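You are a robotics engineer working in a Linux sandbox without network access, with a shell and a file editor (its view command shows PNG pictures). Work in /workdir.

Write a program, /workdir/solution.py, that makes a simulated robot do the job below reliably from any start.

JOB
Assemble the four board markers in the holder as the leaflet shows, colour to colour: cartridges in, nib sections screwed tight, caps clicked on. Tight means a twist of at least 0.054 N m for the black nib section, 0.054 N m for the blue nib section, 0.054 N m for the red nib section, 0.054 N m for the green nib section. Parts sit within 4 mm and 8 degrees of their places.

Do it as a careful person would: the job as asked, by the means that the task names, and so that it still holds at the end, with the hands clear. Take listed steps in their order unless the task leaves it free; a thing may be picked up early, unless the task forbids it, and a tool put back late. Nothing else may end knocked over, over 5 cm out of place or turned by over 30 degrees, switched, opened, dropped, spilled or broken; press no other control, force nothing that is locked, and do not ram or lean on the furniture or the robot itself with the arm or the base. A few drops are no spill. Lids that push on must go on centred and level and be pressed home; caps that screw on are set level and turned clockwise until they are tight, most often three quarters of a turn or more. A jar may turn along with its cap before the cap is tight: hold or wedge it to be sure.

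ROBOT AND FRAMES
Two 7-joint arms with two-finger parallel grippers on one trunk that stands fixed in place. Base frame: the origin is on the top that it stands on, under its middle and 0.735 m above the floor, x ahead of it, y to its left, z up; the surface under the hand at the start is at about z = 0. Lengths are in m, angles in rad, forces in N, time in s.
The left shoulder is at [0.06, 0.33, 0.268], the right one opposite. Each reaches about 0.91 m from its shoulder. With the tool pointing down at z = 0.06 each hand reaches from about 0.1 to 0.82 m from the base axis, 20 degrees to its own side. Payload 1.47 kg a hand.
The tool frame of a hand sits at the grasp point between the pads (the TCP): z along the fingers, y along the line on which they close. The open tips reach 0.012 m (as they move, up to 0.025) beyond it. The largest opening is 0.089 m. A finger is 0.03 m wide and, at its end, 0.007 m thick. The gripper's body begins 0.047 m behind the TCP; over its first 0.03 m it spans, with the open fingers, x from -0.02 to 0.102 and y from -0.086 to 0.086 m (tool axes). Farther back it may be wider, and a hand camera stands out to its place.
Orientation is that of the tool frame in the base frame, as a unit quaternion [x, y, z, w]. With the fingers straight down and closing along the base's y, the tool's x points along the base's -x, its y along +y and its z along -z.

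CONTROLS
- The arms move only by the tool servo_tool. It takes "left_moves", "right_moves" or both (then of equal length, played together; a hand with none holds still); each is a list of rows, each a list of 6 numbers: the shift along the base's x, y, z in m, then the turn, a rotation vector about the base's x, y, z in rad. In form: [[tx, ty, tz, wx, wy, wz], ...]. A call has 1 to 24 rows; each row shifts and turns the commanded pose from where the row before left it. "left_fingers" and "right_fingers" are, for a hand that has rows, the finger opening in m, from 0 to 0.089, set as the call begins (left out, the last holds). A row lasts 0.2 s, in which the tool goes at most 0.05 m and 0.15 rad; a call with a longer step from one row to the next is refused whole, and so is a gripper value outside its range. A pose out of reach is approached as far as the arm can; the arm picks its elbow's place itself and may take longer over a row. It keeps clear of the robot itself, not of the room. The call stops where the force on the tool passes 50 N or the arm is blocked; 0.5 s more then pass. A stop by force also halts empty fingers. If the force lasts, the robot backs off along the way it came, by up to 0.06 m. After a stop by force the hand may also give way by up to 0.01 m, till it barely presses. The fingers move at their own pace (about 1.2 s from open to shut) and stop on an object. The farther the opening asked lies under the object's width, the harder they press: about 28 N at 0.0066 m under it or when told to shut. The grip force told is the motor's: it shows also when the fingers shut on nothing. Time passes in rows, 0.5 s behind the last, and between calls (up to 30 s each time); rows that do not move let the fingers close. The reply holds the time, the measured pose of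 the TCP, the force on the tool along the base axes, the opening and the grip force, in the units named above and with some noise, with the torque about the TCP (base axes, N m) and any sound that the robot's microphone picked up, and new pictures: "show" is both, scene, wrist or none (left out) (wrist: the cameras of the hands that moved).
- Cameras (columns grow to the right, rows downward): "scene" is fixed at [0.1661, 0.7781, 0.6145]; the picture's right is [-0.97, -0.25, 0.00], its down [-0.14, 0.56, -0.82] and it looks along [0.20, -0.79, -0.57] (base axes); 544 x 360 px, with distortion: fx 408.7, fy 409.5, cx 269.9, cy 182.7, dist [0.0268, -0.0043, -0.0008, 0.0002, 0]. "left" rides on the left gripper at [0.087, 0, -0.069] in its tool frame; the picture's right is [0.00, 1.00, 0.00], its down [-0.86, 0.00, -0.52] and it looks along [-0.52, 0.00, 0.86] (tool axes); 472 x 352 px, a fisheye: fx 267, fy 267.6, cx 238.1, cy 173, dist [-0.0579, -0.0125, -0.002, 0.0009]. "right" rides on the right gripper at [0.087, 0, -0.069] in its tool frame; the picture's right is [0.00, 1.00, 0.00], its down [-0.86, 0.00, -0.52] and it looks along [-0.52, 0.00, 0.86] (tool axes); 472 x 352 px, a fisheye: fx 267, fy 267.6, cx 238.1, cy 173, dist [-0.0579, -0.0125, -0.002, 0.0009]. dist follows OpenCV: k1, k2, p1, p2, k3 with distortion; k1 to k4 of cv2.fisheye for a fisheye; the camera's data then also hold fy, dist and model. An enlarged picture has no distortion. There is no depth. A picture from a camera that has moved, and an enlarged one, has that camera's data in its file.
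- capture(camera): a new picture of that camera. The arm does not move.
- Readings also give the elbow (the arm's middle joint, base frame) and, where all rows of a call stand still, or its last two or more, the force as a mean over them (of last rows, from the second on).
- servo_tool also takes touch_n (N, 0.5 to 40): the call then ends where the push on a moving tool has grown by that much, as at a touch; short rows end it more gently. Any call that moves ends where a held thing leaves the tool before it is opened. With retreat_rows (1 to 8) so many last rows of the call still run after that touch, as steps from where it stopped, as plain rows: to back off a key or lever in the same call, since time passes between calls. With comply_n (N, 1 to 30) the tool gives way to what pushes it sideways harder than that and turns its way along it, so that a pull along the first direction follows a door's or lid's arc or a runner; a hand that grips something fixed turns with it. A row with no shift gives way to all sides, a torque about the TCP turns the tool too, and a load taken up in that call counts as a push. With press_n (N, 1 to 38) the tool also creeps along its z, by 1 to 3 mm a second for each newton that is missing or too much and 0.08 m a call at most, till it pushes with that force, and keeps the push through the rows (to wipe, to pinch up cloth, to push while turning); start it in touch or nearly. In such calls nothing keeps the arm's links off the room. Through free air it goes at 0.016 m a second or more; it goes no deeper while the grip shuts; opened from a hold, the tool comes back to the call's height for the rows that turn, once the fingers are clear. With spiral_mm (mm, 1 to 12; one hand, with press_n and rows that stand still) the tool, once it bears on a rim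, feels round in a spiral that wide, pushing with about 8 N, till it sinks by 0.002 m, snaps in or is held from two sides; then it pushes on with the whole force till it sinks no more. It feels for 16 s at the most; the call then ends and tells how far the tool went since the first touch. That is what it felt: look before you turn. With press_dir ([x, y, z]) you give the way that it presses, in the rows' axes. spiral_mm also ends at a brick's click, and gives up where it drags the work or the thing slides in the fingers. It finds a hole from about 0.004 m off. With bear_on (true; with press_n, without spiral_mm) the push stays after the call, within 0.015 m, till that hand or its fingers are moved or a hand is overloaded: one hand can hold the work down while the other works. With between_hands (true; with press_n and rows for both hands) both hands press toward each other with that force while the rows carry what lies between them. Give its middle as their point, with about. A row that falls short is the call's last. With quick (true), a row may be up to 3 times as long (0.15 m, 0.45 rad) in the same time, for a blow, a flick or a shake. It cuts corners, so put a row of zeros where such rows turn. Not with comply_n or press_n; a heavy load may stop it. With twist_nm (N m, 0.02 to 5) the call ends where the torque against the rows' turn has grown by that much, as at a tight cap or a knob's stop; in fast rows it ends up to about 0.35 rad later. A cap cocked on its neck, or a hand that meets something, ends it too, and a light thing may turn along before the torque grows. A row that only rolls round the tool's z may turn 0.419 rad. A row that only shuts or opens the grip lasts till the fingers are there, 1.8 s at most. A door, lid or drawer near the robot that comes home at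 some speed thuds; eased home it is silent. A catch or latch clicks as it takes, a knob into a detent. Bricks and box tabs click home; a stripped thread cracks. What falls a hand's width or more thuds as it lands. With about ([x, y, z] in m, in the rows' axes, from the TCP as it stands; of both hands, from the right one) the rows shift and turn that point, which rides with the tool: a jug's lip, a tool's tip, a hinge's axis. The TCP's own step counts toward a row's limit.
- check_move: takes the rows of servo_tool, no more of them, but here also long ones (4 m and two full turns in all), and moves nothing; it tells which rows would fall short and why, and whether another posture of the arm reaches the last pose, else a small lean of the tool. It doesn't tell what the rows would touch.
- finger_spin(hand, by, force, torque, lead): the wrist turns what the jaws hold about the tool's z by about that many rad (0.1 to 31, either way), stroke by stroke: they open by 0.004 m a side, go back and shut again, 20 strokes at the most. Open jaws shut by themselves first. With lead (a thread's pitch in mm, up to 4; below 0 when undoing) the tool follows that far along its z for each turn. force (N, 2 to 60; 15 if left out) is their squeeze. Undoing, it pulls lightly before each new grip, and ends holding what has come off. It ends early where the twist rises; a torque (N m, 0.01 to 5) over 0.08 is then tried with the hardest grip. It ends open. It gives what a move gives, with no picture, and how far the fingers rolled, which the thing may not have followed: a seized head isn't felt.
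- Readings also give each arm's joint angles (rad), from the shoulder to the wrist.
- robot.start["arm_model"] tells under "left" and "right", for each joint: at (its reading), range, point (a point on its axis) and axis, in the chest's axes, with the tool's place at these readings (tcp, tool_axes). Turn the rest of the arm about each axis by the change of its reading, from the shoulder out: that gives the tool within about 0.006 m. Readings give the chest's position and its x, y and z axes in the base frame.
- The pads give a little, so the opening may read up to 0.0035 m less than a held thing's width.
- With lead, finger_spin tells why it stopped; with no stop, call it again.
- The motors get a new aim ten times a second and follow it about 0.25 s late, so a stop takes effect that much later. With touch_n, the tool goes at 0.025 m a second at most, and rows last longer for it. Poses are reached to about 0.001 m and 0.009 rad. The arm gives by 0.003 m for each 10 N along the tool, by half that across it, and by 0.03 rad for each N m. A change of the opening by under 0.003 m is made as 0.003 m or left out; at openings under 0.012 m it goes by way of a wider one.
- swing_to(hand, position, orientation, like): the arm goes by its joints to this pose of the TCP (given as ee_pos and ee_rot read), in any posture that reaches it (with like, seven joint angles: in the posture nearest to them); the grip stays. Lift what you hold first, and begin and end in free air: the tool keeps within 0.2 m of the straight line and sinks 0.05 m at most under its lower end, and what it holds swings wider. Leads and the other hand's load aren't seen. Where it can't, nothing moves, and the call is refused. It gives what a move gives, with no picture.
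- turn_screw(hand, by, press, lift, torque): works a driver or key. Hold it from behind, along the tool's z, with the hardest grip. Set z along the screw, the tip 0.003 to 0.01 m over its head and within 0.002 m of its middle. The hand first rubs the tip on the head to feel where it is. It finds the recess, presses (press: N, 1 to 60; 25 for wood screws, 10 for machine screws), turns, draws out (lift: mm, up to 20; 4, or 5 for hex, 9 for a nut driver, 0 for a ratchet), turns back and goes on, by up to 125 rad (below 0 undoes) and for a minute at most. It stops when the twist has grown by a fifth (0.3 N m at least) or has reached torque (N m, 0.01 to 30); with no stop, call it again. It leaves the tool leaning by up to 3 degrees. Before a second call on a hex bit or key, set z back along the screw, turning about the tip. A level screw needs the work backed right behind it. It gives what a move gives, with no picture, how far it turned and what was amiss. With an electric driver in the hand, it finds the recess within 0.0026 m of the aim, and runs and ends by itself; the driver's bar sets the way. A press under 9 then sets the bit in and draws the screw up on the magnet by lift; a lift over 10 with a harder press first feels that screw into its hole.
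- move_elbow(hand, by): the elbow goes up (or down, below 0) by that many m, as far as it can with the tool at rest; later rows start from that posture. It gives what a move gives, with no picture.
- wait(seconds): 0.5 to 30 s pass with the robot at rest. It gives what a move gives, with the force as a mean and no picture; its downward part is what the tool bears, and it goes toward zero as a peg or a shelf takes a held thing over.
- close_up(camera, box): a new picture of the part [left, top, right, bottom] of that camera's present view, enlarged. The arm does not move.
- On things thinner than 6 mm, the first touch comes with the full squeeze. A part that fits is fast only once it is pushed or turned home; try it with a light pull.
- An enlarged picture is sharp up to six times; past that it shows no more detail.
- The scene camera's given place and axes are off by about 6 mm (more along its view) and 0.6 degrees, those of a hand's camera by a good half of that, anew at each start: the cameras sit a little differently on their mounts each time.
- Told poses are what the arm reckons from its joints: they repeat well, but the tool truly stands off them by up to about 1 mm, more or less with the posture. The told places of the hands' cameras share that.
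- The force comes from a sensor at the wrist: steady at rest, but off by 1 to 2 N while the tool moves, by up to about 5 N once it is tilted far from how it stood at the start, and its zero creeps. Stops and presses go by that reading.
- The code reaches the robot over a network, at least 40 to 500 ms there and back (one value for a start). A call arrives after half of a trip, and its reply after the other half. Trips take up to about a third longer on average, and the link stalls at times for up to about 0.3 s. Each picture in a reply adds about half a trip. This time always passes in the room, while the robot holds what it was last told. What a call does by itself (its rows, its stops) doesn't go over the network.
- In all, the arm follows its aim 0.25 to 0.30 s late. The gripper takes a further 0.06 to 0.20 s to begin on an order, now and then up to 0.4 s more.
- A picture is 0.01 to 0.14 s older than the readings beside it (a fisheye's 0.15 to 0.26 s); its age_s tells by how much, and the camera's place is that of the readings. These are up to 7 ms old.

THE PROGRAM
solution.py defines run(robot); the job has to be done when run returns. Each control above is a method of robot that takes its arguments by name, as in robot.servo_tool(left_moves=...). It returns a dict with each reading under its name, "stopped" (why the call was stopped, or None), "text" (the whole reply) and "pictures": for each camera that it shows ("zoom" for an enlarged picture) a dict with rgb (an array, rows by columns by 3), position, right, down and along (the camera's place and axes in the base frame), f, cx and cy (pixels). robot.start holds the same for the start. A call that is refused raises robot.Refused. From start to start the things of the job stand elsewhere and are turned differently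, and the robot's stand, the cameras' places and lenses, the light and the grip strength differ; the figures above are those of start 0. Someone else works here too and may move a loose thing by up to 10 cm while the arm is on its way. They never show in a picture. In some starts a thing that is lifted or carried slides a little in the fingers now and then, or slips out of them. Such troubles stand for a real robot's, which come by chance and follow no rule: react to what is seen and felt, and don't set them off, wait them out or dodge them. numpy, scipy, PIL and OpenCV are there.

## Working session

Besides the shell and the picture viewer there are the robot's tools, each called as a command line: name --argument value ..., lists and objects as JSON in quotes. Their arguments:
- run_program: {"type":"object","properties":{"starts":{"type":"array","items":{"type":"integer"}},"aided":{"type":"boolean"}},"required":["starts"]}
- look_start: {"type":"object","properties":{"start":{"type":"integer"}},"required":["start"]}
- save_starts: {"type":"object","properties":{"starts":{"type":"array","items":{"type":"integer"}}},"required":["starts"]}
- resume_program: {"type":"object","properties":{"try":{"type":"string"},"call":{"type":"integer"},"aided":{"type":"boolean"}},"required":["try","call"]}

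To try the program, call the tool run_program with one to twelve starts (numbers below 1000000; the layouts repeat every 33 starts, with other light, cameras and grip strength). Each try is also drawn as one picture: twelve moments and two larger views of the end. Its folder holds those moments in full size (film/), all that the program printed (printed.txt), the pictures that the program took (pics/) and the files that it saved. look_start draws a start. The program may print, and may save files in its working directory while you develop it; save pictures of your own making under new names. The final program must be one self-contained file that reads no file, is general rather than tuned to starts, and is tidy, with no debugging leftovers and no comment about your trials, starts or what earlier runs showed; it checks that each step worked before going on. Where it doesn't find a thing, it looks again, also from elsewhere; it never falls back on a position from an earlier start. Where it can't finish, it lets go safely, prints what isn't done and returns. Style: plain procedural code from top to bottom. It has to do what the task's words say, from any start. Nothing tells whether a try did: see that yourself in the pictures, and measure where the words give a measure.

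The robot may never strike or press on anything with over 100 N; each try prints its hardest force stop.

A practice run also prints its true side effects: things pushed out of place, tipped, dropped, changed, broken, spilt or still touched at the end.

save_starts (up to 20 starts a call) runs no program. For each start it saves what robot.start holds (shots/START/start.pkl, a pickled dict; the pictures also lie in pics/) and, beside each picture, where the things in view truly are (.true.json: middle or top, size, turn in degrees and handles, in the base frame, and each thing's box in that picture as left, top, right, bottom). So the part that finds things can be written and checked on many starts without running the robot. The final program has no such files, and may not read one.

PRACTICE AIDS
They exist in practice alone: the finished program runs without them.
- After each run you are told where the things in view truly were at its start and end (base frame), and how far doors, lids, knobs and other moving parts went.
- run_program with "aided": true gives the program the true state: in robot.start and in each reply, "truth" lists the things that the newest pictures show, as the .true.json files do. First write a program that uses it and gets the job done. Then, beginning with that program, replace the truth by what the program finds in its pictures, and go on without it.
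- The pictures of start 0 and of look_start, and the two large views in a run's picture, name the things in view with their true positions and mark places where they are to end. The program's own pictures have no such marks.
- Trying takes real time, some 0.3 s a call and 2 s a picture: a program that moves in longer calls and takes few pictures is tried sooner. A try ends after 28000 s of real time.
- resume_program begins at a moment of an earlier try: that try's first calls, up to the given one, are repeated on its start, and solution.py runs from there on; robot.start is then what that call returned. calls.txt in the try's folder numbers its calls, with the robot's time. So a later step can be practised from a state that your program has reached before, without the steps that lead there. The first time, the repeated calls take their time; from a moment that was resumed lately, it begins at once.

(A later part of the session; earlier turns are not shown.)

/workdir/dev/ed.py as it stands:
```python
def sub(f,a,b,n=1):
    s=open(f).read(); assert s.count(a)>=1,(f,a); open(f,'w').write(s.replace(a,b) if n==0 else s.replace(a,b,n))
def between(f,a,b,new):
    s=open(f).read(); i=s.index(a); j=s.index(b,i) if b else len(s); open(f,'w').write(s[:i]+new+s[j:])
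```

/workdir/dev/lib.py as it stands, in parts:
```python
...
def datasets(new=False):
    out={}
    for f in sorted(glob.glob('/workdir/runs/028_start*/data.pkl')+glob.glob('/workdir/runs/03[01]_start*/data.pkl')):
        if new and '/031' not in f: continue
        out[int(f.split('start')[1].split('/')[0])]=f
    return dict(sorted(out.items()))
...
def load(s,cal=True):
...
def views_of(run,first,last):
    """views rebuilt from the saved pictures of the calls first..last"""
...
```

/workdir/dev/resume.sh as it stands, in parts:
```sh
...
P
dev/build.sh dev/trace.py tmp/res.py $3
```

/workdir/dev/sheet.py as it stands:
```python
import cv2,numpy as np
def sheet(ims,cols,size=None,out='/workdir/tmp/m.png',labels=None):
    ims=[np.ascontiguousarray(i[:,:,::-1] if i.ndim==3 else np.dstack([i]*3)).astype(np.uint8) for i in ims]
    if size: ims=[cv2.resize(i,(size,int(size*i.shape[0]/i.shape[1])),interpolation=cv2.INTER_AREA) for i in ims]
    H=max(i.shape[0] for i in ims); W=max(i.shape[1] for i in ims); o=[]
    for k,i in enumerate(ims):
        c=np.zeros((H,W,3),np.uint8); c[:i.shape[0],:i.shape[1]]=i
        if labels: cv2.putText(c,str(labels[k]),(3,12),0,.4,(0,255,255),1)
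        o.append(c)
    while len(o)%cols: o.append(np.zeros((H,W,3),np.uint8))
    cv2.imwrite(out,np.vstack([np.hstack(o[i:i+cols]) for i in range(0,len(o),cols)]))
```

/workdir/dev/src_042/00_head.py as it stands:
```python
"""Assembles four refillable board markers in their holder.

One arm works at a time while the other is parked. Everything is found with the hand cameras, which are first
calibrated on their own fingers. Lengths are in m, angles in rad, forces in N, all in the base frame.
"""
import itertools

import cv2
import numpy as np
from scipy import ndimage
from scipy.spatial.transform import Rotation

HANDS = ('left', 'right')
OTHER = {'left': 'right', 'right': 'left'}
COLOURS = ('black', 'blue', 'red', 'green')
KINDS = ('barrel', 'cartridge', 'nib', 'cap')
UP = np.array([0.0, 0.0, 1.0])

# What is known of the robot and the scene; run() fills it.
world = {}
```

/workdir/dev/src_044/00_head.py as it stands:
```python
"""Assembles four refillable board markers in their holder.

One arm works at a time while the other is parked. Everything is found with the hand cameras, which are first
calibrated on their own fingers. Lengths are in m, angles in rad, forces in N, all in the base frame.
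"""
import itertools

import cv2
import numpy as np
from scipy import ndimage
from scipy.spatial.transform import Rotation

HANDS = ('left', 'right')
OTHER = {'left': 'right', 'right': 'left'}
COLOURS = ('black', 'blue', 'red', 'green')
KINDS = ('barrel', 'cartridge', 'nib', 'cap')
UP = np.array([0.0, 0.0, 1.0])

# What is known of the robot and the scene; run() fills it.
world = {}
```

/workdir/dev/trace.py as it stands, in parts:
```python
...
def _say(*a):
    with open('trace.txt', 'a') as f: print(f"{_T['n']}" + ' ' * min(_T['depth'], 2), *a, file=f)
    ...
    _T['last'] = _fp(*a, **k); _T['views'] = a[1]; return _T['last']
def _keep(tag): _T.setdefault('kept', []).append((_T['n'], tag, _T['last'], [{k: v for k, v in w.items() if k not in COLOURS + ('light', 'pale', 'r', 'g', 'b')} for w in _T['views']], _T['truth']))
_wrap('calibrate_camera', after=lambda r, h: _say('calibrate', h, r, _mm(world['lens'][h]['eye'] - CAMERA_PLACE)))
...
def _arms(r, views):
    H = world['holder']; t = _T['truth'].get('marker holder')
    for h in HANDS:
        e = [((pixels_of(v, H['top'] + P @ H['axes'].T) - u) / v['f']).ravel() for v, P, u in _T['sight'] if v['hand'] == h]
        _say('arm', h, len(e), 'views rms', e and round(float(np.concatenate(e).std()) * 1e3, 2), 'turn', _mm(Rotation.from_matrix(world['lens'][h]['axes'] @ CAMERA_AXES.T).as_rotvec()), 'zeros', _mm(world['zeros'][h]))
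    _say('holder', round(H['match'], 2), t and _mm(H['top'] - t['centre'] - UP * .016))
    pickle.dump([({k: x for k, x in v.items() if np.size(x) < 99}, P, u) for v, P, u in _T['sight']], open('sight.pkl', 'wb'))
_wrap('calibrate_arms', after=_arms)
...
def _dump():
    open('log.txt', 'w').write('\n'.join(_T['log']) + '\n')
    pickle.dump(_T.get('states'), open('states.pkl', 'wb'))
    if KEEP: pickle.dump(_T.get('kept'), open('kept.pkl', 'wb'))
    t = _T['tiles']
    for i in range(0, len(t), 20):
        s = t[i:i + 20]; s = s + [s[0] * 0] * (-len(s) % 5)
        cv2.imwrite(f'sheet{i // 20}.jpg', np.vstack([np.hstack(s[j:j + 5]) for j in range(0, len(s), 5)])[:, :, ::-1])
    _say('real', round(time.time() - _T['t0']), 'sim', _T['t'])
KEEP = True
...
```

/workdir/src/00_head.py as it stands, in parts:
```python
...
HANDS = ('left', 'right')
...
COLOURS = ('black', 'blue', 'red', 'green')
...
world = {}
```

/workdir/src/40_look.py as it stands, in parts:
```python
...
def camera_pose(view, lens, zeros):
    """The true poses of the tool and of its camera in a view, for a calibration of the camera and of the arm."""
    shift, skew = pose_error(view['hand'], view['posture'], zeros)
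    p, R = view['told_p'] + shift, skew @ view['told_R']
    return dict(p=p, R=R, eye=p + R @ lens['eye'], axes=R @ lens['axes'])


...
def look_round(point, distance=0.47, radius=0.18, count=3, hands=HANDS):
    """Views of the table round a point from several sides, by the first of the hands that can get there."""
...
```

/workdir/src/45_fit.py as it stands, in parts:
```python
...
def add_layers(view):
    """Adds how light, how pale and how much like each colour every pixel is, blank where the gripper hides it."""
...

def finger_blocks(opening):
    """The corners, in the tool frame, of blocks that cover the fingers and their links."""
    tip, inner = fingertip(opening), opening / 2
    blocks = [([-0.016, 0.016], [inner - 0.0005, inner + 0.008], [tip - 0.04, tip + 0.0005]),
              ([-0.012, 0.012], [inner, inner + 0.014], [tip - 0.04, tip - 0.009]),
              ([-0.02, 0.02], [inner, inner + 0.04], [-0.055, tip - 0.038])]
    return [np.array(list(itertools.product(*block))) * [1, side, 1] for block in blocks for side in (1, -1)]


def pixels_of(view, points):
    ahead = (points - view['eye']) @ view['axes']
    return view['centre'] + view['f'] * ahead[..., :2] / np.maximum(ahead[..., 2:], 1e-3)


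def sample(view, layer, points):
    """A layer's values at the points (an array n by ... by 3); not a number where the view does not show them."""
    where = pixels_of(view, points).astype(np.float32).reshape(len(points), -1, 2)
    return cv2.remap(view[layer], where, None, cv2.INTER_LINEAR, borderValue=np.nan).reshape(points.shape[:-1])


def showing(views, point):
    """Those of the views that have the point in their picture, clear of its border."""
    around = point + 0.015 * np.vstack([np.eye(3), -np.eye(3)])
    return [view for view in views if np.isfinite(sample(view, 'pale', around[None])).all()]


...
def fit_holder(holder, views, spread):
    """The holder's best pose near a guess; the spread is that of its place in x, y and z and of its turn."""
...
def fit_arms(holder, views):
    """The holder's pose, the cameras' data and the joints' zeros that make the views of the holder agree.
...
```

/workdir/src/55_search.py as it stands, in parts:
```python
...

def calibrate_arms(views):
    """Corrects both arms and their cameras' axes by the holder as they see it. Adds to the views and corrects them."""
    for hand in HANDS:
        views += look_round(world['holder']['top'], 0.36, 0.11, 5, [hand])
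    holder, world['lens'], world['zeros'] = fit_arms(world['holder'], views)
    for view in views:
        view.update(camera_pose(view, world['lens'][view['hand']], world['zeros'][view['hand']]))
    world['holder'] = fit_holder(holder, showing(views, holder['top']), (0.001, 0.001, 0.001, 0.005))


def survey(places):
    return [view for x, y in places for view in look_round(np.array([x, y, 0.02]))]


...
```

```bash
cd /workdir; grep -n "contrast\|'light'\|'pale'\|\['rgb'\]" src/*.py | cut -c1-170; cat dev/lib.py; ls runs | tail -15; ls runs/049_start1010 runs/049_start1010/pics | head -60; cat runs/049_start1010/printed.txt | tail -5
```

```text
src/20_shapes.py:9:#     by their look: it has its 'colour' inside them, it is 'pale' there, or there is just some 'contrast'. An edge is
src/20_shapes.py:23:                             contrast=[('side', 0.002, 0.044, 0.0098, 0.0098, 6)] + [('foot', 0, 0.0098)] * 2),
src/20_shapes.py:26:                               contrast=[('side', 0.062, 0.085, 0.0098, 0.0098, 3), ('head', 0.093, 0.0084)]),
src/20_shapes.py:34:                                contrast=[('side', 0.002, 0.075, 0.0058, 0.0058, 6), ('head', 0.103, 0.0058)]
src/20_shapes.py:41:                held=dict(contrast=[('foot', 0, 0.0097), ('head', 0.046, 0.001)] + NIB_POINT),
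src/20_shapes.py:47:                held=dict(contrast=[('side', 0, 0.036, 0.0108, 0.0101, 3), ('dot', 0, 0.0088)]
src/40_look.py:5:    return dict(eye=CAMERA_PLACE, axes=CAMERA_AXES, dist=picture['dist'], size=np.array(picture['rgb'].shape[1::-1]),
src/40_look.py:29:    view = dict(rgb=picture['rgb'], f=picture['f'], centre=np.array([picture['cx'], picture['cy']]), masked=masked,
src/45_fit.py:4:    rgb = cv2.GaussianBlur(view['rgb'].astype(np.float32), (0, 0), 0.7) + 8
src/45_fit.py:15:    usual = np.percentile(view['light'], 75)
src/45_fit.py:16:    view['black'] = np.clip(usual - view['light'] - 0.1, 0, 1.5) * (1 - view['red'] - view['green'] - view['blue'])
src/45_fit.py:17:    for layer in COLOURS + ('light', 'pale', 'r', 'g', 'b'):
src/45_fit.py:45:    return [view for view in views if np.isfinite(sample(view, 'pale', around[None])).all()]
src/45_fit.py:50:    if layer == 'contrast':
src/45_fit.py:90:        return agreement([rise(view, 'light', (points - offsets[:, None]) @ view['R'].T + view['p'],
src/45_fit.py:114:    return agreement([rise(view, 'pale', points + tops[:, None], ways,
src/45_fit.py:134:        shown = np.isfinite(sample(view, 'pale', places[None])[0])
src/45_fit.py:243:        light = sample(view, 'light', np.array([end + a * 0.003 * side,
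src/50_find.py:172:        return agreement([rise(view, 'pale', moved, ways[None], widths) for view in near])
import glob,pickle,json,time,sys,os
for _f in sorted(glob.glob(os.environ.get('SRC','/workdir/src')+'/*.py')): exec(compile(open(_f).read(),_f,'exec'))
np.set_printoptions(precision=4,suppress=True,linewidth=180)
exec(open('/workdir/dev/sheet.py').read())
def datasets(new=False):
    out={}
    for f in sorted(glob.glob('/workdir/runs/028_start*/data.pkl')+glob.glob('/workdir/runs/03[01]_start*/data.pkl')):
        if new and '/031' not in f: continue
        out[int(f.split('start')[1].split('/')[0])]=f
    return dict(sorted(out.items()))
world['leeway']=0; world['held']=dict.fromkeys(HANDS); world['chance']=np.random.default_rng(0); world['barred']={h:[] for h in HANDS}
def load(s,cal=True):
    d=pickle.load(open(datasets()[s],'rb'))
    allv=d['views']+[v for vs in d.get('near',{}).values() for v in vs]
    for v in allv+d['fingers']:
        v['told']=(v['eye'],v['axes']); v['eye']=v['p']+v['R']@CAMERA_PLACE; v['axes']=v['R']@CAMERA_AXES; v['masked']=False
    d['off']={}
    for h in HANDS:
        d['off'][h],d['q'+h]=camera_offset([add_layers(v) for v in d['fingers'] if v['hand']==h])
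    for v in allv:
        v['eye']=v['eye']+v['R']@d['off'][v['hand']]*cal; v['masked']=True; add_layers(v)
    d['all']=allv
    return d
TN={'barrel':'barrel','cartridge':'ink cartridge','nib':'nib section','cap':'marker cap'}
NAMES=[(k,c) for k in KINDS for c in COLOURS]
def tname(n): return n[1]+' '+TN[n[0]]
def draw(v,part,half=.035,size=150):
    m=part['base']+part['axis']*SHAPES[part['kind']]['spot']; u=pixels_of(v,m); k=size/2/(half*v['f']/((m-v['eye'])@v['axes'])[2])
    M=np.array([[k,0,size/2-k*u[0]],[0,k,size/2-k*u[1]]]); im=cv2.warpAffine(v['rgb'],M,(size,size),flags=cv2.INTER_CUBIC)
    im=((im/255.)**.75*255).astype('uint8')
    P,W=part_edges(sum(SHAPES[part['kind']]['edges'].values(),[]),v['eye'],part['base'][None],part['axis'][None])
    for a in pixels_of(v,P[0])@M[:,:2].T+M[:,2]: cv2.circle(im,tuple(a.round().astype(int).tolist()),1 if size>200 else 0,(255,255,0),-1)
    cv2.circle(im,tuple((pixels_of(v,part['base'])@M[:,:2].T+M[:,2]).round().astype(int).tolist()),2,(255,0,255),-1)
    return im

def calibrated(s):
    d=load(s); h=find_holder(d['views'])
    for hand in HANDS:
        vs=[v for v in showing(d['all'],h['top']) if v['hand']==hand]
        if len(vs)>2:
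            T=camera_turn(h,vs); d['turn']=Rotation.from_matrix(T).as_rotvec()
            for v in d['all']:
                if v['hand']==hand:
                    W=v['R']@T@v['R'].T; v['eye']=v['p']+W@(v['eye']-v['p']); v['axes']=W@v['axes']
    d['holder']=fit_holder(h,showing(d['all'],h['top']),(.001,.001,.001,.005))
    return d
def cached(s):
    d=pickle.load(open(f'/tmp/cal{s}.pkl','rb')); d['all']=d['views']+[v for vs in d['near'].values() for v in vs]
    for v in d['all']: add_layers(v)
    return d
import re
def restore(run,call):
    """world as it was at the last saved state up to that call, with the joints at that call"""
    S=pickle.load(open(f'/workdir/runs/{run}/states.pkl','rb')); n=max(k for k in S if k<=call); world.update(pickle.loads(S[n])); world['reading']={}
    for l in open(f'/workdir/runs/{run}/log.txt'):
        w=l.split()
        if int(w[0])<=call:
            world['reading'][w[3]+'_joint angles']=eval(re.search(r' q(\[[^]]*\])',l)[1]); world['reading'][w[3]+'_grip_width']=float(re.search(r' w([\d.]+)',l)[1])
    return n
def say(P):
    l=P['load']; return f"{P['hand'][0]}{np.degrees(np.arctan2(l['axis'][0],-l['axis'][2])):.0f}{'E' if l['axis'][1] else ''}/{(P['opening']-l['width'])*1e3:.0f}{'R' if abs(P['R'][2,1])>.15 else ''}:{l['cost']:.1f}:{P['cost']:.1f}"
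def views_of(run,first,last):
    """views rebuilt from the saved pictures of the calls first..last"""
    calls=[int(l.split()[0]) for l in open(f'/workdir/runs/{run}/calls.txt') if 'close_up' in l]; pics=sorted(glob.glob(f'/workdir/runs/{run}/pics/*_zoom.png'),key=lambda f:int(os.path.basename(f).split('_')[0]))
    S=pickle.load(open(f'/workdir/runs/{run}/states.pkl','rb')); tr=open(f'/workdir/runs/{run}/trace.txt').read()
    lens=pickle.loads(S[min(S)])['lens'] if S else {h:dict(axes=CAMERA_AXES,eye=CAMERA_PLACE+np.array(re.search(f'calibrate {h} True \\(([^)]*)',tr)[1].split(),float)/1e3) for h in HANDS}
    L={int(l.split()[0]):l for l in open(f'/workdir/runs/{run}/log.txt')}; out=[]
    for n,f in zip(calls,pics):
        if first<=n<=last:
            j=json.load(open(f[:-3]+'json')); R=np.array([j['right'],j['down'],j['along']]).T@CAMERA_AXES.T; R=Rotation.from_matrix(R).as_matrix(); p=np.array(j['position'])-R@CAMERA_PLACE
            l=L[max(k for k in L if k<n and ' wait ' not in L[k])]; h=l.split()[3]; q=np.array(re.search(r'-> \(([^)]*)',l)[1].split(),float)/1e3
            out.append(add_layers(dict(rgb=cv2.imread(f)[:,:,::-1].copy(),f=j['f'],centre=np.array([j['cx'],j['cy']]),eye=p+R@lens[h]['eye'],axes=R@lens[h]['axes'],hand=h,p=p,R=R,masked=True,opening=float(re.search(r' w([\d.]+)',l)[1]),n=n)))
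    return out
def grid(ims,c):
    ims=ims+[ims[0]*0]*(-len(ims)%c); cv2.imwrite('/workdir/tmp/m.png',np.vstack([np.hstack(ims[i:i+c]) for i in range(0,len(ims),c)])[:,:,::-1])
048_start1010
048_start109
048_start30
049_start1010
049_start109
049_start200
049_start203
049_start207
049_start211
049_start214
049_start217
049_start221
049_start223
049_start228
049_start88
runs/049_start1010:
pics
printed.txt
sight.pkl
solution.py
trace.txt

runs/049_start1010/pics:
000_left.json
000_left.png
000_right.json
000_right.png
000_scene.json
000_scene.png
013_zoom.json
013_zoom.png
019_zoom.json
019_zoom.png
028_zoom.json
028_zoom.png
034_zoom.json
034_zoom.png
037_zoom.json
037_zoom.png
041_zoom.json
041_zoom.png
046_zoom.json
046_zoom.png
049_zoom.json
049_zoom.png
053_zoom.json
053_zoom.png
059_zoom.json
059_zoom.png
062_zoom.json
062_zoom.png
068_zoom.json
068_zoom.png
076_zoom.json
076_zoom.png
079_zoom.json
079_zoom.png
083_zoom.json
083_zoom.png
088_zoom.json
088_zoom.png
091_zoom.json
091_zoom.png
096_zoom.json
096_zoom.png
102_zoom.json
102_zoom.png
106_zoom.json
106_zoom.png
110_zoom.json
110_zoom.png
118_zoom.json
118_zoom.png
123_zoom.json
123_zoom.png
```

```bash
cd /workdir; cp -r src dev/src_049; grep -n "add_layers\|masked\|view\[layer\]\|dict(view" src/*.py | cut -c1-190; sed -n 1,22p src/00_head.py; python3 - <<'P'
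import resource,numpy,scipy.ndimage,scipy.optimize,scipy.spatial.transform,cv2
print(resource.getrusage(resource.RUSAGE_SELF).ru_maxrss/1e3)
P
```

```text
src/40_look.py:16:def close_up(hand, point, radius, masked=True):
src/40_look.py:29:    view = dict(rgb=picture['rgb'], f=picture['f'], centre=np.array([picture['cx'], picture['cy']]), masked=masked,
src/40_look.py:32:    return add_layers(dict(view, **camera_pose(view, lens, world['zeros'][hand])))
src/45_fit.py:2:def add_layers(view):
src/45_fit.py:11:    if view['masked']:
src/45_fit.py:18:        view[layer] = np.where(hidden, np.nan, view[layer]).astype(np.float32)
src/45_fit.py:39:    return cv2.remap(view[layer], where, None, cv2.INTER_LINEAR, borderValue=np.nan).reshape(points.shape[:-1])
src/45_fit.py:160:            view = dict(view, **camera_pose(view, lenses[view['hand']], zeros[view['hand']]))
src/55_search.py:16:                views.append(close_up(hand, p + R @ [0.01, 0, 0.015], 0.04, masked=False))
src/70_handle.py:89:    views = [dict(view, eye=lens['eye'], axes=lens['axes']) for view in views]
"""Assembles four refillable board markers in their holder: barrels, cartridges, nib sections, caps, in this order.

Everything is found with the hand cameras; they and the arms are first calibrated on the fingers and the holder. One arm
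works at a time while the other is parked. A part is taken, regripped by way of the board if it lies badly, and felt
into its place. Nib sections are then screwed down to a set twist and caps pressed home, and each result is checked by
sight. What has moved or slipped is looked for anew. Lengths are in m, angles in rad, forces in N, in the base frame.
"""
import itertools

import cv2
import numpy as np
from scipy import ndimage, optimize
from scipy.spatial.transform import Rotation

HANDS = ('left', 'right')
OTHER = {'left': 'right', 'right': 'left'}
COLOURS = ('black', 'blue', 'red', 'green')
KINDS = ('barrel', 'cartridge', 'nib', 'cap')
UP = np.array([0.0, 0.0, 1.0])

# What is known of the robot and the scene; run() fills it.
world = {}
92.324
```

```bash
cd /workdir; cat src/70_handle.py
```

```text
# ---------------------------------------------------------------- taking and putting
def feel_to(hand, p, R, force=5, step=0.005):
    """Goes straight to a pose unless something is touched on the way, and tells how far off it ended."""
    servo_to(hand, p, R, step=step, touch_n=force)
    return np.linalg.norm(tool_pose(hand)[0] - p)


def still_held(hand):
    """Whether the hand has its load; a lost one is struck from what is held."""
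    load = world['held'][hand]
    if load and abs(reading(hand, 'grip_width') - load['width']) > 0.004:
        world['held'][hand] = None
    return bool(world['held'][hand])


def let_go(hand, opening):
    set_fingers(hand, opening)
    world['held'][hand] = None
    rise_clear(hand)


def see_again(hand, part):
    """A loose part's exact place as the hand sees it from just above, or None if it isn't there."""
    views = [close_up(hand, part['base'] + part['axis'] * SHAPES[part['kind']]['spot'] * 1.5, 0.05)]
    for shift, turn in ((0.003, 0.1), (0.001, 0.03)):
        part = fit_part(part, views, np.eye(3), (shift, shift, 0, 0, 0, turn))
    return part if part['match'] > FAIR_MATCH else None


def come_down(stance):
    """Brings the open fingers down to a loose part.

    Tells that they are 'there', that the part is 'gone' from its place, or that the hand is 'blocked'.
    """
    hand, load, p, R = (stance[key] for key in ('hand', 'load', 'p', 'R'))
    name, hover = (load['kind'], load['colour']), upward(R) * 0.05
    set_fingers(hand, stance['opening'])
    if not go_to(hand, stance['above']):
        return 'blocked'
    if feel_to(hand, p + hover, R) < 0.005:
        before, part = world['parts'][name], see_again(hand, world['parts'][name])
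        if not part or np.linalg.norm(middle_of(part) - middle_of(before)) > 0.005:
            return 'gone'
        world['parts'][name] = part
        R = turn_about(2, np.arcsin(np.cross(before['axis'], part['axis'])[2])) @ R
        p = part['base'] - R @ load['base']
        if (settle_at(hand, p + hover, R) and feel_to(hand, p + hover / 2, R, 3) < 0.003
                and settle_at(hand, p + hover / 2, R) and feel_to(hand, p, R, 3, 0.003) < 0.0025):
            return 'there'
    world['barred'][hand].append(stance['above'])
    return 'blocked'


def take(stance):
    """Takes a part up into free air. Tells that it is 'held', or why not."""
    hand, load = stance['hand'], stance['load']
    name, outcome = (load['kind'], load['colour']), come_down(stance)
    if outcome != 'there':
        return outcome
    set_fingers(hand, 0)
    p, R = tool_pose(hand)
    base = (world['parts'][name]['base'] - p) @ R
    world['held'][hand] = dict(load, base=np.array([base[0], load['base'][1], base[2]]))
    if still_held(hand):
        servo(hand, upward(R) * 0.025, step=0.008)
        rise_clear(hand)
    if not still_held(hand):
        set_fingers(hand, stance['opening'])
        return 'gone'
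    del world['parts'][name]
    return 'held'


def drag(stance):
    """Slides a lying part along under the finger tips, as long as it goes with ease."""
    hand, steps = stance['hand'], int(np.ceil(np.linalg.norm(stance['shift']) / 0.008))
    if come_down(stance) == 'there' and servo(hand, -upward(stance['R']) * 0.008, step=0.001, touch_n=1.5):
        free = reading(hand, 'ft_force')
        for _ in range(steps):
            servo(hand, stance['shift'] / steps, step=0.002, press_n=max(free[2], 0) + 2, press_dir=[0, 0, -1])
            if np.linalg.norm((reading(hand, 'ft_force') - free)[:2]) > 6:
                break
        servo(hand, upward(stance['R']) * 0.01, step=0.003)


def fit_in_hand(load, views):
    """The load's pose in the tool frame: as it was taken, unless the views clearly show that it has slid or swung."""
    lens = world['lens'][views[0]['hand']]
    views = [dict(view, eye=lens['eye'], axes=lens['axes']) for view in views]
    axes = frame(load['axis'], [0, 1, 0])
    pivot = (np.array([0, 0, fingertip(load['width']) - 0.012]) - load['base']) @ load['axis']
    swings = [0.005] if is_long(load['kind']) else [0.05, 0.2, 0.2]
    fits = [fit_part(load, views, axes, (0.0003, 0.0008, 0.003, swing, 0.004, 0), pivot) for swing in swings]
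    fit = max(fits, key=lambda fit: fit['match'])
    fit = fit_part(fit, views, axes, (0.0003, 0.0003, 0.001, swings[0] / 3, 0.004, 0), pivot)
    moved = np.linalg.norm(fit['base'] - load['base']) > 0.0025 or angle_between(fit['axis'], load['axis']) > 0.17
    gain = fit['match'] - part_match(load, views, load['base'][None], load['axis'][None])[0]
    return fit if moved and gain > 0.2 and not seen_end_on(load) else load


def seen_end_on(load):
    """Whether the camera looks at a short load much along its axis."""
    return not is_long(load['kind']) and angle_between(CAMERA_PLACE - load['base'], load['axis']) < 0.95


def fit_target(name, view, by_holder):
    """A part's seat by the view of the holder or of what the part goes onto, or None if that isn't where it was."""
    kind, colour = name
    seat = seat_pose(name)['base']
    if by_holder:
        holder = fit_holder(world['holder'], [view], (0.002, 0.002, 1e-6, 0.01))
        shift, seen = holder['top'] + holder['axes'][:, 0] * holder['holes'][colour] - seat, holder['match'] > 0.25
    else:
        below = world['parts']['nib' if kind == 'cap' else 'barrel', colour]
        sight = frame(middle_of(below) - view['eye'], view['R'][:, 1])
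        below = fit_part(below, [view], sight, (0.002, 0.002, 0, 0, 0, 0.01))
        shift, seen = below['base'] + below['axis'] * length_of(below['kind']) - seat, below['match'] > FAIR_MATCH
    if not seen or np.linalg.norm(shift[:2]) > 0.003:
        return None
    across = unit(np.cross(UP, seat - view['eye']))
    return seat + (shift * [1, 1, 0] if is_long(kind) else 0.75 * (shift @ across) * across)


def aim(hand, name):
    """Comes down over a part's seat. Tells whether it got there, and the seat as it is seen from there, or None."""
    kind, load, (p, R) = name[0], world['held'][hand], tool_pose(hand)
    views = [close_up(hand, middle_of(in_base_frame(load, p, R)), 0.012 + 0.6 * length_of(kind))]
    entry = seat_pose(name)['base'] + UP * SHAPES[kind]['entry']
    hover = entry + UP * 0.3 * length_of(kind) - R @ fit_in_hand(load, views)['base']
    if feel_to(hand, hover, R, 3) > 0.005 or not still_held(hand):
        return False, None
    views.append(close_up(hand, entry, 0.07))
    world['held'][hand] = fit_in_hand(load, views)
    if seen_end_on(load):
        return True, fit_target(name, close_up(hand, np.r_[entry[:2], world['holder']['top'][2]], 0.1), True)
    return True, fit_target(name, views[1], kind == 'barrel')


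def touch_down(hand, p, beyond):
    """Lowers the load till it touches; tells how far the tool then is above a place, or None if it touched nothing."""
    touched = servo(hand, -UP * (tool_pose(hand)[0][2] - p[2] + beyond), step=0.002, touch_n=2)
    return tool_pose(hand)[0][2] - p[2] if touched and still_held(hand) else None


def hop_on(hand, p, R):
    """Sets a nib section down at one place after another until it sinks onto the neck; tells whether it did.

    One that ends at the same height everywhere is on the neck too, and has only slid in the fingers.
    """
    over, heights = UP * (SHAPES['nib']['entry'] + 0.006), []
    hops = [radius * heading(np.pi * i * (count - 1) / count)
            for radius, count in ((0.0017, 7), (0.0036, 9), (0, 1)) for i in range(count)]
    for hop in hops:
        heights.append(touch_down(hand, p, 0.009))
        if heights[-1] is None or heights[-1] > over[2]:
            return False
        if heights[-1] < 0.004 or (len(heights) > 6 and np.ptp(heights[-7:]) < 0.003 and heights[-1] < 0.012):
            return True
        servo(hand, over - UP * heights[-1], step=0.005)
        settle_at(hand, p + hop + over, R)
    return False


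def feel_in(hand, p, entry):
    """Lowers the load, feeling round for the opening if it meets a rim; tells whether it is caught there."""
    for _ in range(3):
        height = touch_down(hand, p, 0.025)
        if height is None or height > entry + 0.006:
            return False
        if height < 0.004 or 'snap' in world['heard']:
            return True
        servo(hand, rows=4, press_n=4, spiral_mm=4, press_dir=[0, 0, -1])
        off = tool_pose(hand)[0] - p
        if off[2] < 0.004 or off[2] > height - 0.002:
            break
    return off[2] < entry / 2 + 0.002 and np.linalg.norm(off[:2]) < 0.007 and still_held(hand)


def lower_in(hand, seat):
    """Lowers the load upright to its seat, and tells whether it is caught there.

    A cap that goes on freely stops just short of it, lest it click while the fingers hold it askew.
    """
    load, R = world['held'][hand], tool_pose(hand)[1]
    R = turn_between(R @ load['axis'], UP) @ R
    entry, p = SHAPES[load['kind']]['entry'], seat - R @ load['base']
    if angle_between(R[:, 2], tool_pose(hand)[1][:, 2]) > 0.15 or not settle_at(hand, p + UP * (entry + 0.008), R):
        return False
    world['heard'] = ''
    if load['kind'] == 'cap' and feel_to(hand, p + UP * 0.004, R, 2, 0.002) < 0.003:
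        return True
    return hop_on(hand, p, R) if load['kind'] == 'nib' else feel_in(hand, p, entry)


def set_in(hand):
    """Sets the held part in its place in the holder and lets go of it; tells whether it did."""
    name, looked = (world['held'][hand]['kind'], world['held'][hand]['colour']), False
    for _ in range(4):
        stance = still_held(hand) and best_stance(hand, world['held'][hand], seat_pose(name))
        if not stance:
            return False
        if go_to(hand, stance['above']) and still_held(hand):
            there, seat = aim(hand, name)
            if there and looked and seat is None:
                seat = seat_pose(name)['base']
            if seat is not None and lower_in(hand, seat):
                let_go(hand, stance['opening'])
                note_seated(name)
                return True
            if looked:
                world['barred'][hand].append(stance['above'])
            rise_clear(hand)
            looked = still_held(hand) and look_for_holder()
    return False


def lay_down(hand, goals):
    """Lays the held part down in the first of the poses that the hand can reach, and lets go of it there.

    One that has slid up between the fingers is let go as low as they can get.
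    """
    for height, goal in itertools.product((0.003, 0.015, 0.04, 0.07), goals):
        raised = dict(goal, base=goal['base'] + UP * height)
        stance = still_held(hand) and best_stance(hand, world['held'][hand], raised)
        if stance and go_to(hand, stance['above']) and still_held(hand):
            if feel_to(hand, stance['p'] + UP * 0.008, stance['R']) < 0.005:
                feel_to(hand, stance['p'] - UP * (height + 0.005), stance['R'], 2, 0.002)
                let_go(hand, stance['opening'])
                return
            rise_clear(hand)


def good_places(stance):
    """Open places where a part, taken in this stance, can be laid down such that it can then be set in with ease."""
    name, found = (stance['load']['kind'], stance['load']['colour']), []
    for goal in open_places(name):
        if len(found) < 2 and best_stance(stance['hand'], stance['load'], goal):
            plan = plan_move(ways_to_take(goal, True), seat_pose(name))
            if plan and plan['cost'] < EASY:
                found.append(goal)
    return found


def plan_take(name):
    """The stance for taking a part and, if it lies too badly to be set in straight away, the places to lay it first."""
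    part = world['parts'][name]
    direct = plan_move(ways_to_take(part, True), seat_pose(name))
    if not direct or direct['cost'] > EASY:
        for stance in ways_to_take(part, False)[:3]:
            goals = good_places(stance) if not direct or stance['cost'] < direct['cost'] - 7 else []
            if goals:
                return stance, goals
    return direct, []


def bring_in(name):
    """Takes a part to its place in the holder; tells whether it is there."""
    lift_bars()
    misses = impasses = 0
    for _ in range(25):
        world['leeway'] = 0.04 * impasses
        place, (stance, goals) = middle_of(world['parts'][name]), plan_take(name)
        dragging = (misses > 1 or not stance) and plan_drag(world['parts'][name])
        if dragging:
            stance, misses = dragging, 0
            drag(stance)
        elif not stance:
            lift_bars()
            impasses += 1
        elif take(stance) == 'held':
            if not goals and set_in(stance['hand']):
                return True
            lay_down(stance['hand'], goals + open_places(name))
            if still_held(stance['hand']):
                return False
            place, misses = tool_pose(stance['hand'])[0], 0
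        else:
            misses += 1
        if stance:
            rise_clear(stance['hand'])
        if impasses > 3 or not look_for(name, place):
            return False
    return False
```

```bash
cd /workdir; python3 - <<'P'
exec(open('dev/ed.py').read())
between('src/45_fit.py','def add_layers(view):','def finger_blocks','''# For each hue: its channel, and by how much that outweighs the others where the hue is faint and where it is full.
HUES = dict(red=(0, 0.25, 0.5), green=(1, 0.2, 0.4), blue=(2, 0.22, 0.47))


def measure(channels, layer):
    """A layer of a picture: how much like a colour, how light, how pale or how strong in a channel each pixel is."""
    if layer == 'black':
        light, coloured = measure(channels, 'light'), sum(measure(channels, hue) for hue in HUES)
        return np.clip(np.percentile(light, 75) - light - 0.1, 0, 1.5) * (1 - coloured)
    if layer in HUES:
        own, faint, full = HUES[layer]
        lead = 1 - np.delete(channels, own, 0).max(0) / channels[own]
        return np.clip((lead - faint) / (full - faint), 0, 1)
    if layer in ('light', 'pale'):
        return np.log(channels.max(0) if layer == 'light' else channels.min(0))
    return np.log(channels['rgb'.index(layer)])


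''')
sub('src/45_fit.py','''def pixels_of(view, points):''','''def behind_fingers(view):
    """Which pixels of a view the gripper hides."""
    hidden = np.zeros(view['rgb'].shape[:2], np.uint8)
    for corners in finger_blocks(view['opening']):
        outline = cv2.convexHull(pixels_of(view, corners @ view['R'].T + view['p']).round().astype(np.int32))
        cv2.fillConvexPoly(hidden, outline, 1)
    return hidden


def pixels_of(view, points):''')
sub('src/45_fit.py','''    where = pixels_of(view, points).astype(np.float32).reshape(len(points), -1, 2)
    return cv2.remap(view[layer], where,''','''    layers = view['layers']
    if layer not in layers:
        channels = np.array(cv2.split(cv2.GaussianBlur(view['rgb'].astype(np.float32), (0, 0), 0.7) + 8))
        layers[layer] = np.where(view['hidden'], np.nan, measure(channels, layer)).astype(np.float32)
    where = pixels_of(view, points).astype(np.float32).reshape(len(points), -1, 2)
    return cv2.remap(layers[layer], where,''')
sub('src/40_look.py',"""picture['cy']]), masked=masked,""","""picture['cy']]), layers={},""")
sub('src/40_look.py',"""    return add_layers(dict(view, **camera_pose(view, lens, world['zeros'][hand])))""","""    view.update(camera_pose(view, lens, world['zeros'][hand]))
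    return dict(view, hidden=masked and behind_fingers(view))""")
between('src/55_search.py','def calibrate_arms','def survey','''def calibrate_arms(views):
    """Corrects both arms and their cameras' axes by the holder as they see it, and the given views with them."""
    views = views + [view for hand in HANDS for view in look_round(world['holder']['top'], 0.36, 0.11, 5, [hand])]
    holder, world['lens'], world['zeros'] = fit_arms(world['holder'], views)
    for view in views:
        view.update(camera_pose(view, world['lens'][view['hand']], world['zeros'][view['hand']]))
    world['holder'] = fit_holder(holder, showing(views, holder['top']), (0.001, 0.001, 0.001, 0.005))


''')
sub('dev/lib.py',"def datasets(","def add_layers(v):\n    v['layers']={}; v['hidden']=v.get('masked',True) and behind_fingers(v); return v\ndef datasets(")
sub('dev/trace.py',"if k not in COLOURS + ('light', 'pale', 'r', 'g', 'b')}","if k not in ('layers', 'hidden')}")
sub('dev/trace.py',"    _say('real',","    import resource; _say('rss', resource.getrusage(resource.RUSAGE_SELF).ru_maxrss // 1000)\n    _say('real',")
sub('dev/trace.py',"for k, x in v.items() if np.size(x) < 99}","for k, x in v.items() if k != 'layers' and np.size(x) < 99}")
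P
export OMP_NUM_THREADS=1 OPENBLAS_NUM_THREADS=1
cat > tmp/cmp.py <<'P'
exec(open('/workdir/dev/lib.py').read())
old={}; 
for f in sorted(glob.glob('/workdir/dev/src_049/*.py')): exec(open(f).read(),old)
vs=views_of('049_start88',50,120)
v=vs[0]; o=old['add_layers'](dict(v))
for L in COLOURS+('light','pale','r','g','b'):
    t=time.time(); sample(v,L,np.zeros((1,1,3))); print(L,np.nanmax(np.abs(v['layers'][L]-o[L])),(np.isnan(v['layers'][L])!=np.isnan(o[L])).sum(),round(time.time()-t,4))
P
python3 tmp/cmp.py; grep -n "" runs/049_start88/trace.txt | sed -n '/== cap red/,/== cap green/p' | cut -c1-220; python3 -c "
import pickle;print(list(pickle.load(open('runs/049_start88/states.pkl','rb'))))"; awk '$1>=1335 && $1<=1366' runs/049_start88/log.txt | sed 's/ q\[[^]]*\]//' | cut -c1-260
```

```text
black 0.0 0 0.0067
blue 0.0 0 0.0021
red 0.0 0 0.003
green 0.0 0 0.003
light 0.0 0 0.0027
pale 0.0 0 0.0029
r 0.0 0 0.0022
g 0.0 0 0.0028
b 0.0 0 0.0035
142:1302 == cap red
143:1302  take left b-90 open+16 roll0.0 grip2.5 cost13.1
144:1310   see 0.95 moved (0.9 -0.5 -0.0) err(1.2 -0.1 -0.6) tilt90
145:1328  in hand 0.67/0.54 nom (0.8 -0.2 -0.9) turn -0.008 true-nom(tool)(1.0 0.6 -1.1) tilt1
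146:1328  target 0.50 err(-1.0 -0.8 -1.2) tilt0 (-0.3 -1.3 0.0)
147:1330  lower_in (0.2 0.1 3.6)
148:1348   top 0.85 (1.4 -1.8 -0.4) [-0.005  0.001] err(0.0 0.3 0.1) tilt0 rolls [-2.   2.1] left 
149:1353     ! servo stopped in row 7 (left hand): the force on the tool changed by as much as was asked; the commanded pose now li heard: snap
150:1371   top 0.85 (1.2 -1.5 -0.7) [-0.006  0.   ] err(-0.2 -0.5 -0.2) tilt0 rolls [-2.   2.1] left 
151:1372  click done
152:1372 == cap green
[227, 255, 282, 310, 336, 362, 389, 414, 442, 474, 609, 638, 771, 854, 994, 1026, 1166, 1194, 1233, 1266, 1302, 1332, 1372, 1403]
1335 2705.4 swing_to left {} -> (368.1 50.0 223.6) F[-0.6, -0.5, -1.0] T-0.01 w0.0284  
1336 2706.9 servo_tool left 2x(-0.2 0.1 -5.9)[0. 0. 0.] {'touch_n': 5} -> (367.5 50.1 217.5) F[-0.4, -1.0, -0.6] T-0.01 w0.0284  
1337 2708.5 servo_tool left 3x(0.4 -0.0 0.2)[-0.   -0.   -1.05] {} -> (368.0 50.8 217.4) F[-0.8, -0.6, -0.6] T-0.02 w0.0284  
1338 2709.7 servo_tool left 1x(-0.1 -0.7 0.3)[0. 0. 0.] {} -> (368.0 49.1 218.6) F[-0.6, -0.7, -0.7] T-0.01 w0.0284  
1339 2711.0 servo_tool left 1x(-0.1 1.0 -0.9)[-0.  0. -0.] {} -> (368.2 51.0 217.0) F[-0.4, -0.8, -0.6] T0.0 w0.0284  
1340 2712.2 servo_tool left 1x(-0.3 -0.9 0.7)[ 0. -0.  0.] {} -> (367.6 49.4 218.2) F[-0.6, -0.7, -0.6] T-0.02 w0.0284  
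1341 2713.8 wait right {'seconds': 0.6} -> (296.9 -329.8 445.3) F[0.4, 1.5, -1.5] T0.02 w0.04  
1343 2716.9 servo_tool left 6x(0.3 0.5 -0.3)[0.  0.  2.2] {} -> (368.0 50.6 217.5) F[-0.5, -0.9, -0.7] T0.0 w0.0284  
1344 2718.2 servo_tool left 1x(-0.1 -0.5 0.1)[ 0.  0. -0.] {} -> (368.6 49.1 217.9) F[-0.3, -0.8, -0.8] T-0.01 w0.0284  
1345 2719.5 servo_tool left 1x(-0.7 1.0 -0.3)[-0. -0.  0.] {} -> (367.3 50.9 217.2) F[-0.3, -0.9, -0.7] T0.0 w0.0284  
1346 2720.7 servo_tool left 1x(0.6 -0.8 0.4)[0. 0. 0.] {} -> (367.3 50.1 217.4) F[-0.5, -0.4, -0.5] T0.0 w0.0284  
1347 2722.3 wait right {'seconds': 0.6} -> (296.9 -329.9 445.3) F[0.5, 1.3, -1.2] T0.01 w0.04  
1349 2724.9 servo_tool left 1x(0.0 0.0 0.0)[0. 0. 0.] {'left_fingers': 0.0} -> (367.4 49.6 217.8) F[-0.3, -0.8, -0.7] T0.0 w0.0  
1350 2726.3 servo_tool left 2x(1.7 -1.3 -27.5)[-0.01  0.   -0.  ] {} -> (370.0 47.9 190.1) F[-0.3, -1.1, -0.4] T-0.01 w0.0  
1351 2727.6 servo_tool left 1x(-0.9 0.5 0.3)[-0.  0. -0.] {} -> (368.2 49.1 190.5) F[-0.5, -0.7, -0.6] T-0.01 w0.0  
1352 2732.9 servo_tool left 1x(0.9 -0.7 -0.1)[-0.  0. -0.] {} -> (369.6 48.8 190.4) F[-0.4, -0.6, -0.9] T0.0 w0.0  
1353 2735.3 servo_tool left 7x(-0.5 -0.4 -12.0)[-0.  0. -0.] {'touch_n': 2} -> (369.3 47.5 181.3) F[-0.7, -0.8, -0.1] T0.0 w0.0 stopped in row 7 (left hand): the force on the tool changed by as much as was asked; the commanded pose now lies on the row's line, 
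1354 2737.1 servo_tool left 4x(-0.2 0.9 0.0)[0. 0. 0.] {'press_n': 5.9333333333333345} -> (370.4 47.9 180.7) F[-0.7, -0.7, 6.3] T0.0 w0.0  
1355 2740.0 servo_tool left 4x(-1.3 0.5 0.0)[0. 0. 0.] {'press_n': 11.966666666666669} -> (370.4 46.7 180.6) F[-0.7, -0.7, 12.3] T0.0 w0.0  
1356 2742.0 servo_tool left 4x(-1.3 1.7 0.0)[0. 0. 0.] {'press_n': 18.0} -> (370.1 47.8 180.3) F[-0.8, -0.7, 18.8] T0.0 w0.0  
1357 2743.8 servo_tool left 4x(-1.0 0.6 0.0)[0. 0. 0.] {'press_n': 18} -> (369.2 48.3 180.4) F[-1.0, -0.9, 18.3] T-0.01 w0.0  
1358 2745.7 servo_tool left 4x(-0.1 0.1 0.0)[0. 0. 0.] {'press_n': 9.65} -> (367.6 49.6 180.5) F[-0.1, -0.8, 9.0] T-0.01 w0.0  
1359 2747.6 servo_tool left 4x(1.5 -1.2 0.0)[0. 0. 0.] {'press_n': 1.0} -> (367.1 49.8 181.0) F[-0.2, -1.0, 2.1] T-0.01 w0.0  
1360 2749.4 servo_tool left 4x(2.0 -1.4 0.0)[0. 0. 0.] {'press_n': 1} -> (369.5 48.1 180.9) F[-0.8, -0.7, 1.5] T-0.02 w0.0  
1361 2750.7 servo_tool left 1x(0.0 0.0 20.0)[0. 0. 0.] {} -> (369.3 48.0 200.8) F[-0.6, -0.6, -0.9] T-0.02 w0.0  
1362 2752.8 servo_tool left 1x(0.0 0.0 0.0)[0. 0. 0.] {'left_fingers': 0.028} -> (369.4 47.9 200.7) F[-0.7, -0.6, -0.8] T-0.03 w0.0281  
1363 2754.7 servo_tool left 4x(-1.5 2.2 17.0)[0. 0. 0.] {'touch_n': 5} -> (367.8 49.7 217.7) F[-0.7, -0.9, -0.5] T-0.01 w0.0281  
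1364 2756.9 servo_tool left 6x(0.1 0.4 -0.1)[-0.   -0.   -2.19] {} -> (367.8 51.0 217.3) F[-0.5, -0.8, -0.8] T-0.02 w0.0281  
1365 2758.2 servo_tool left 1x(0.1 -0.9 0.4)[-0.  0. -0.] {} -> (368.2 50.1 217.3) F[-0.6, -0.7, -0.6] T-0.02 w0.0281  
1366 2759.8 wait right {'seconds': 0.6} -> (296.9 -329.8 445.3) F[0.7, 1.3, -1.3] T0.02 w0.04  
```

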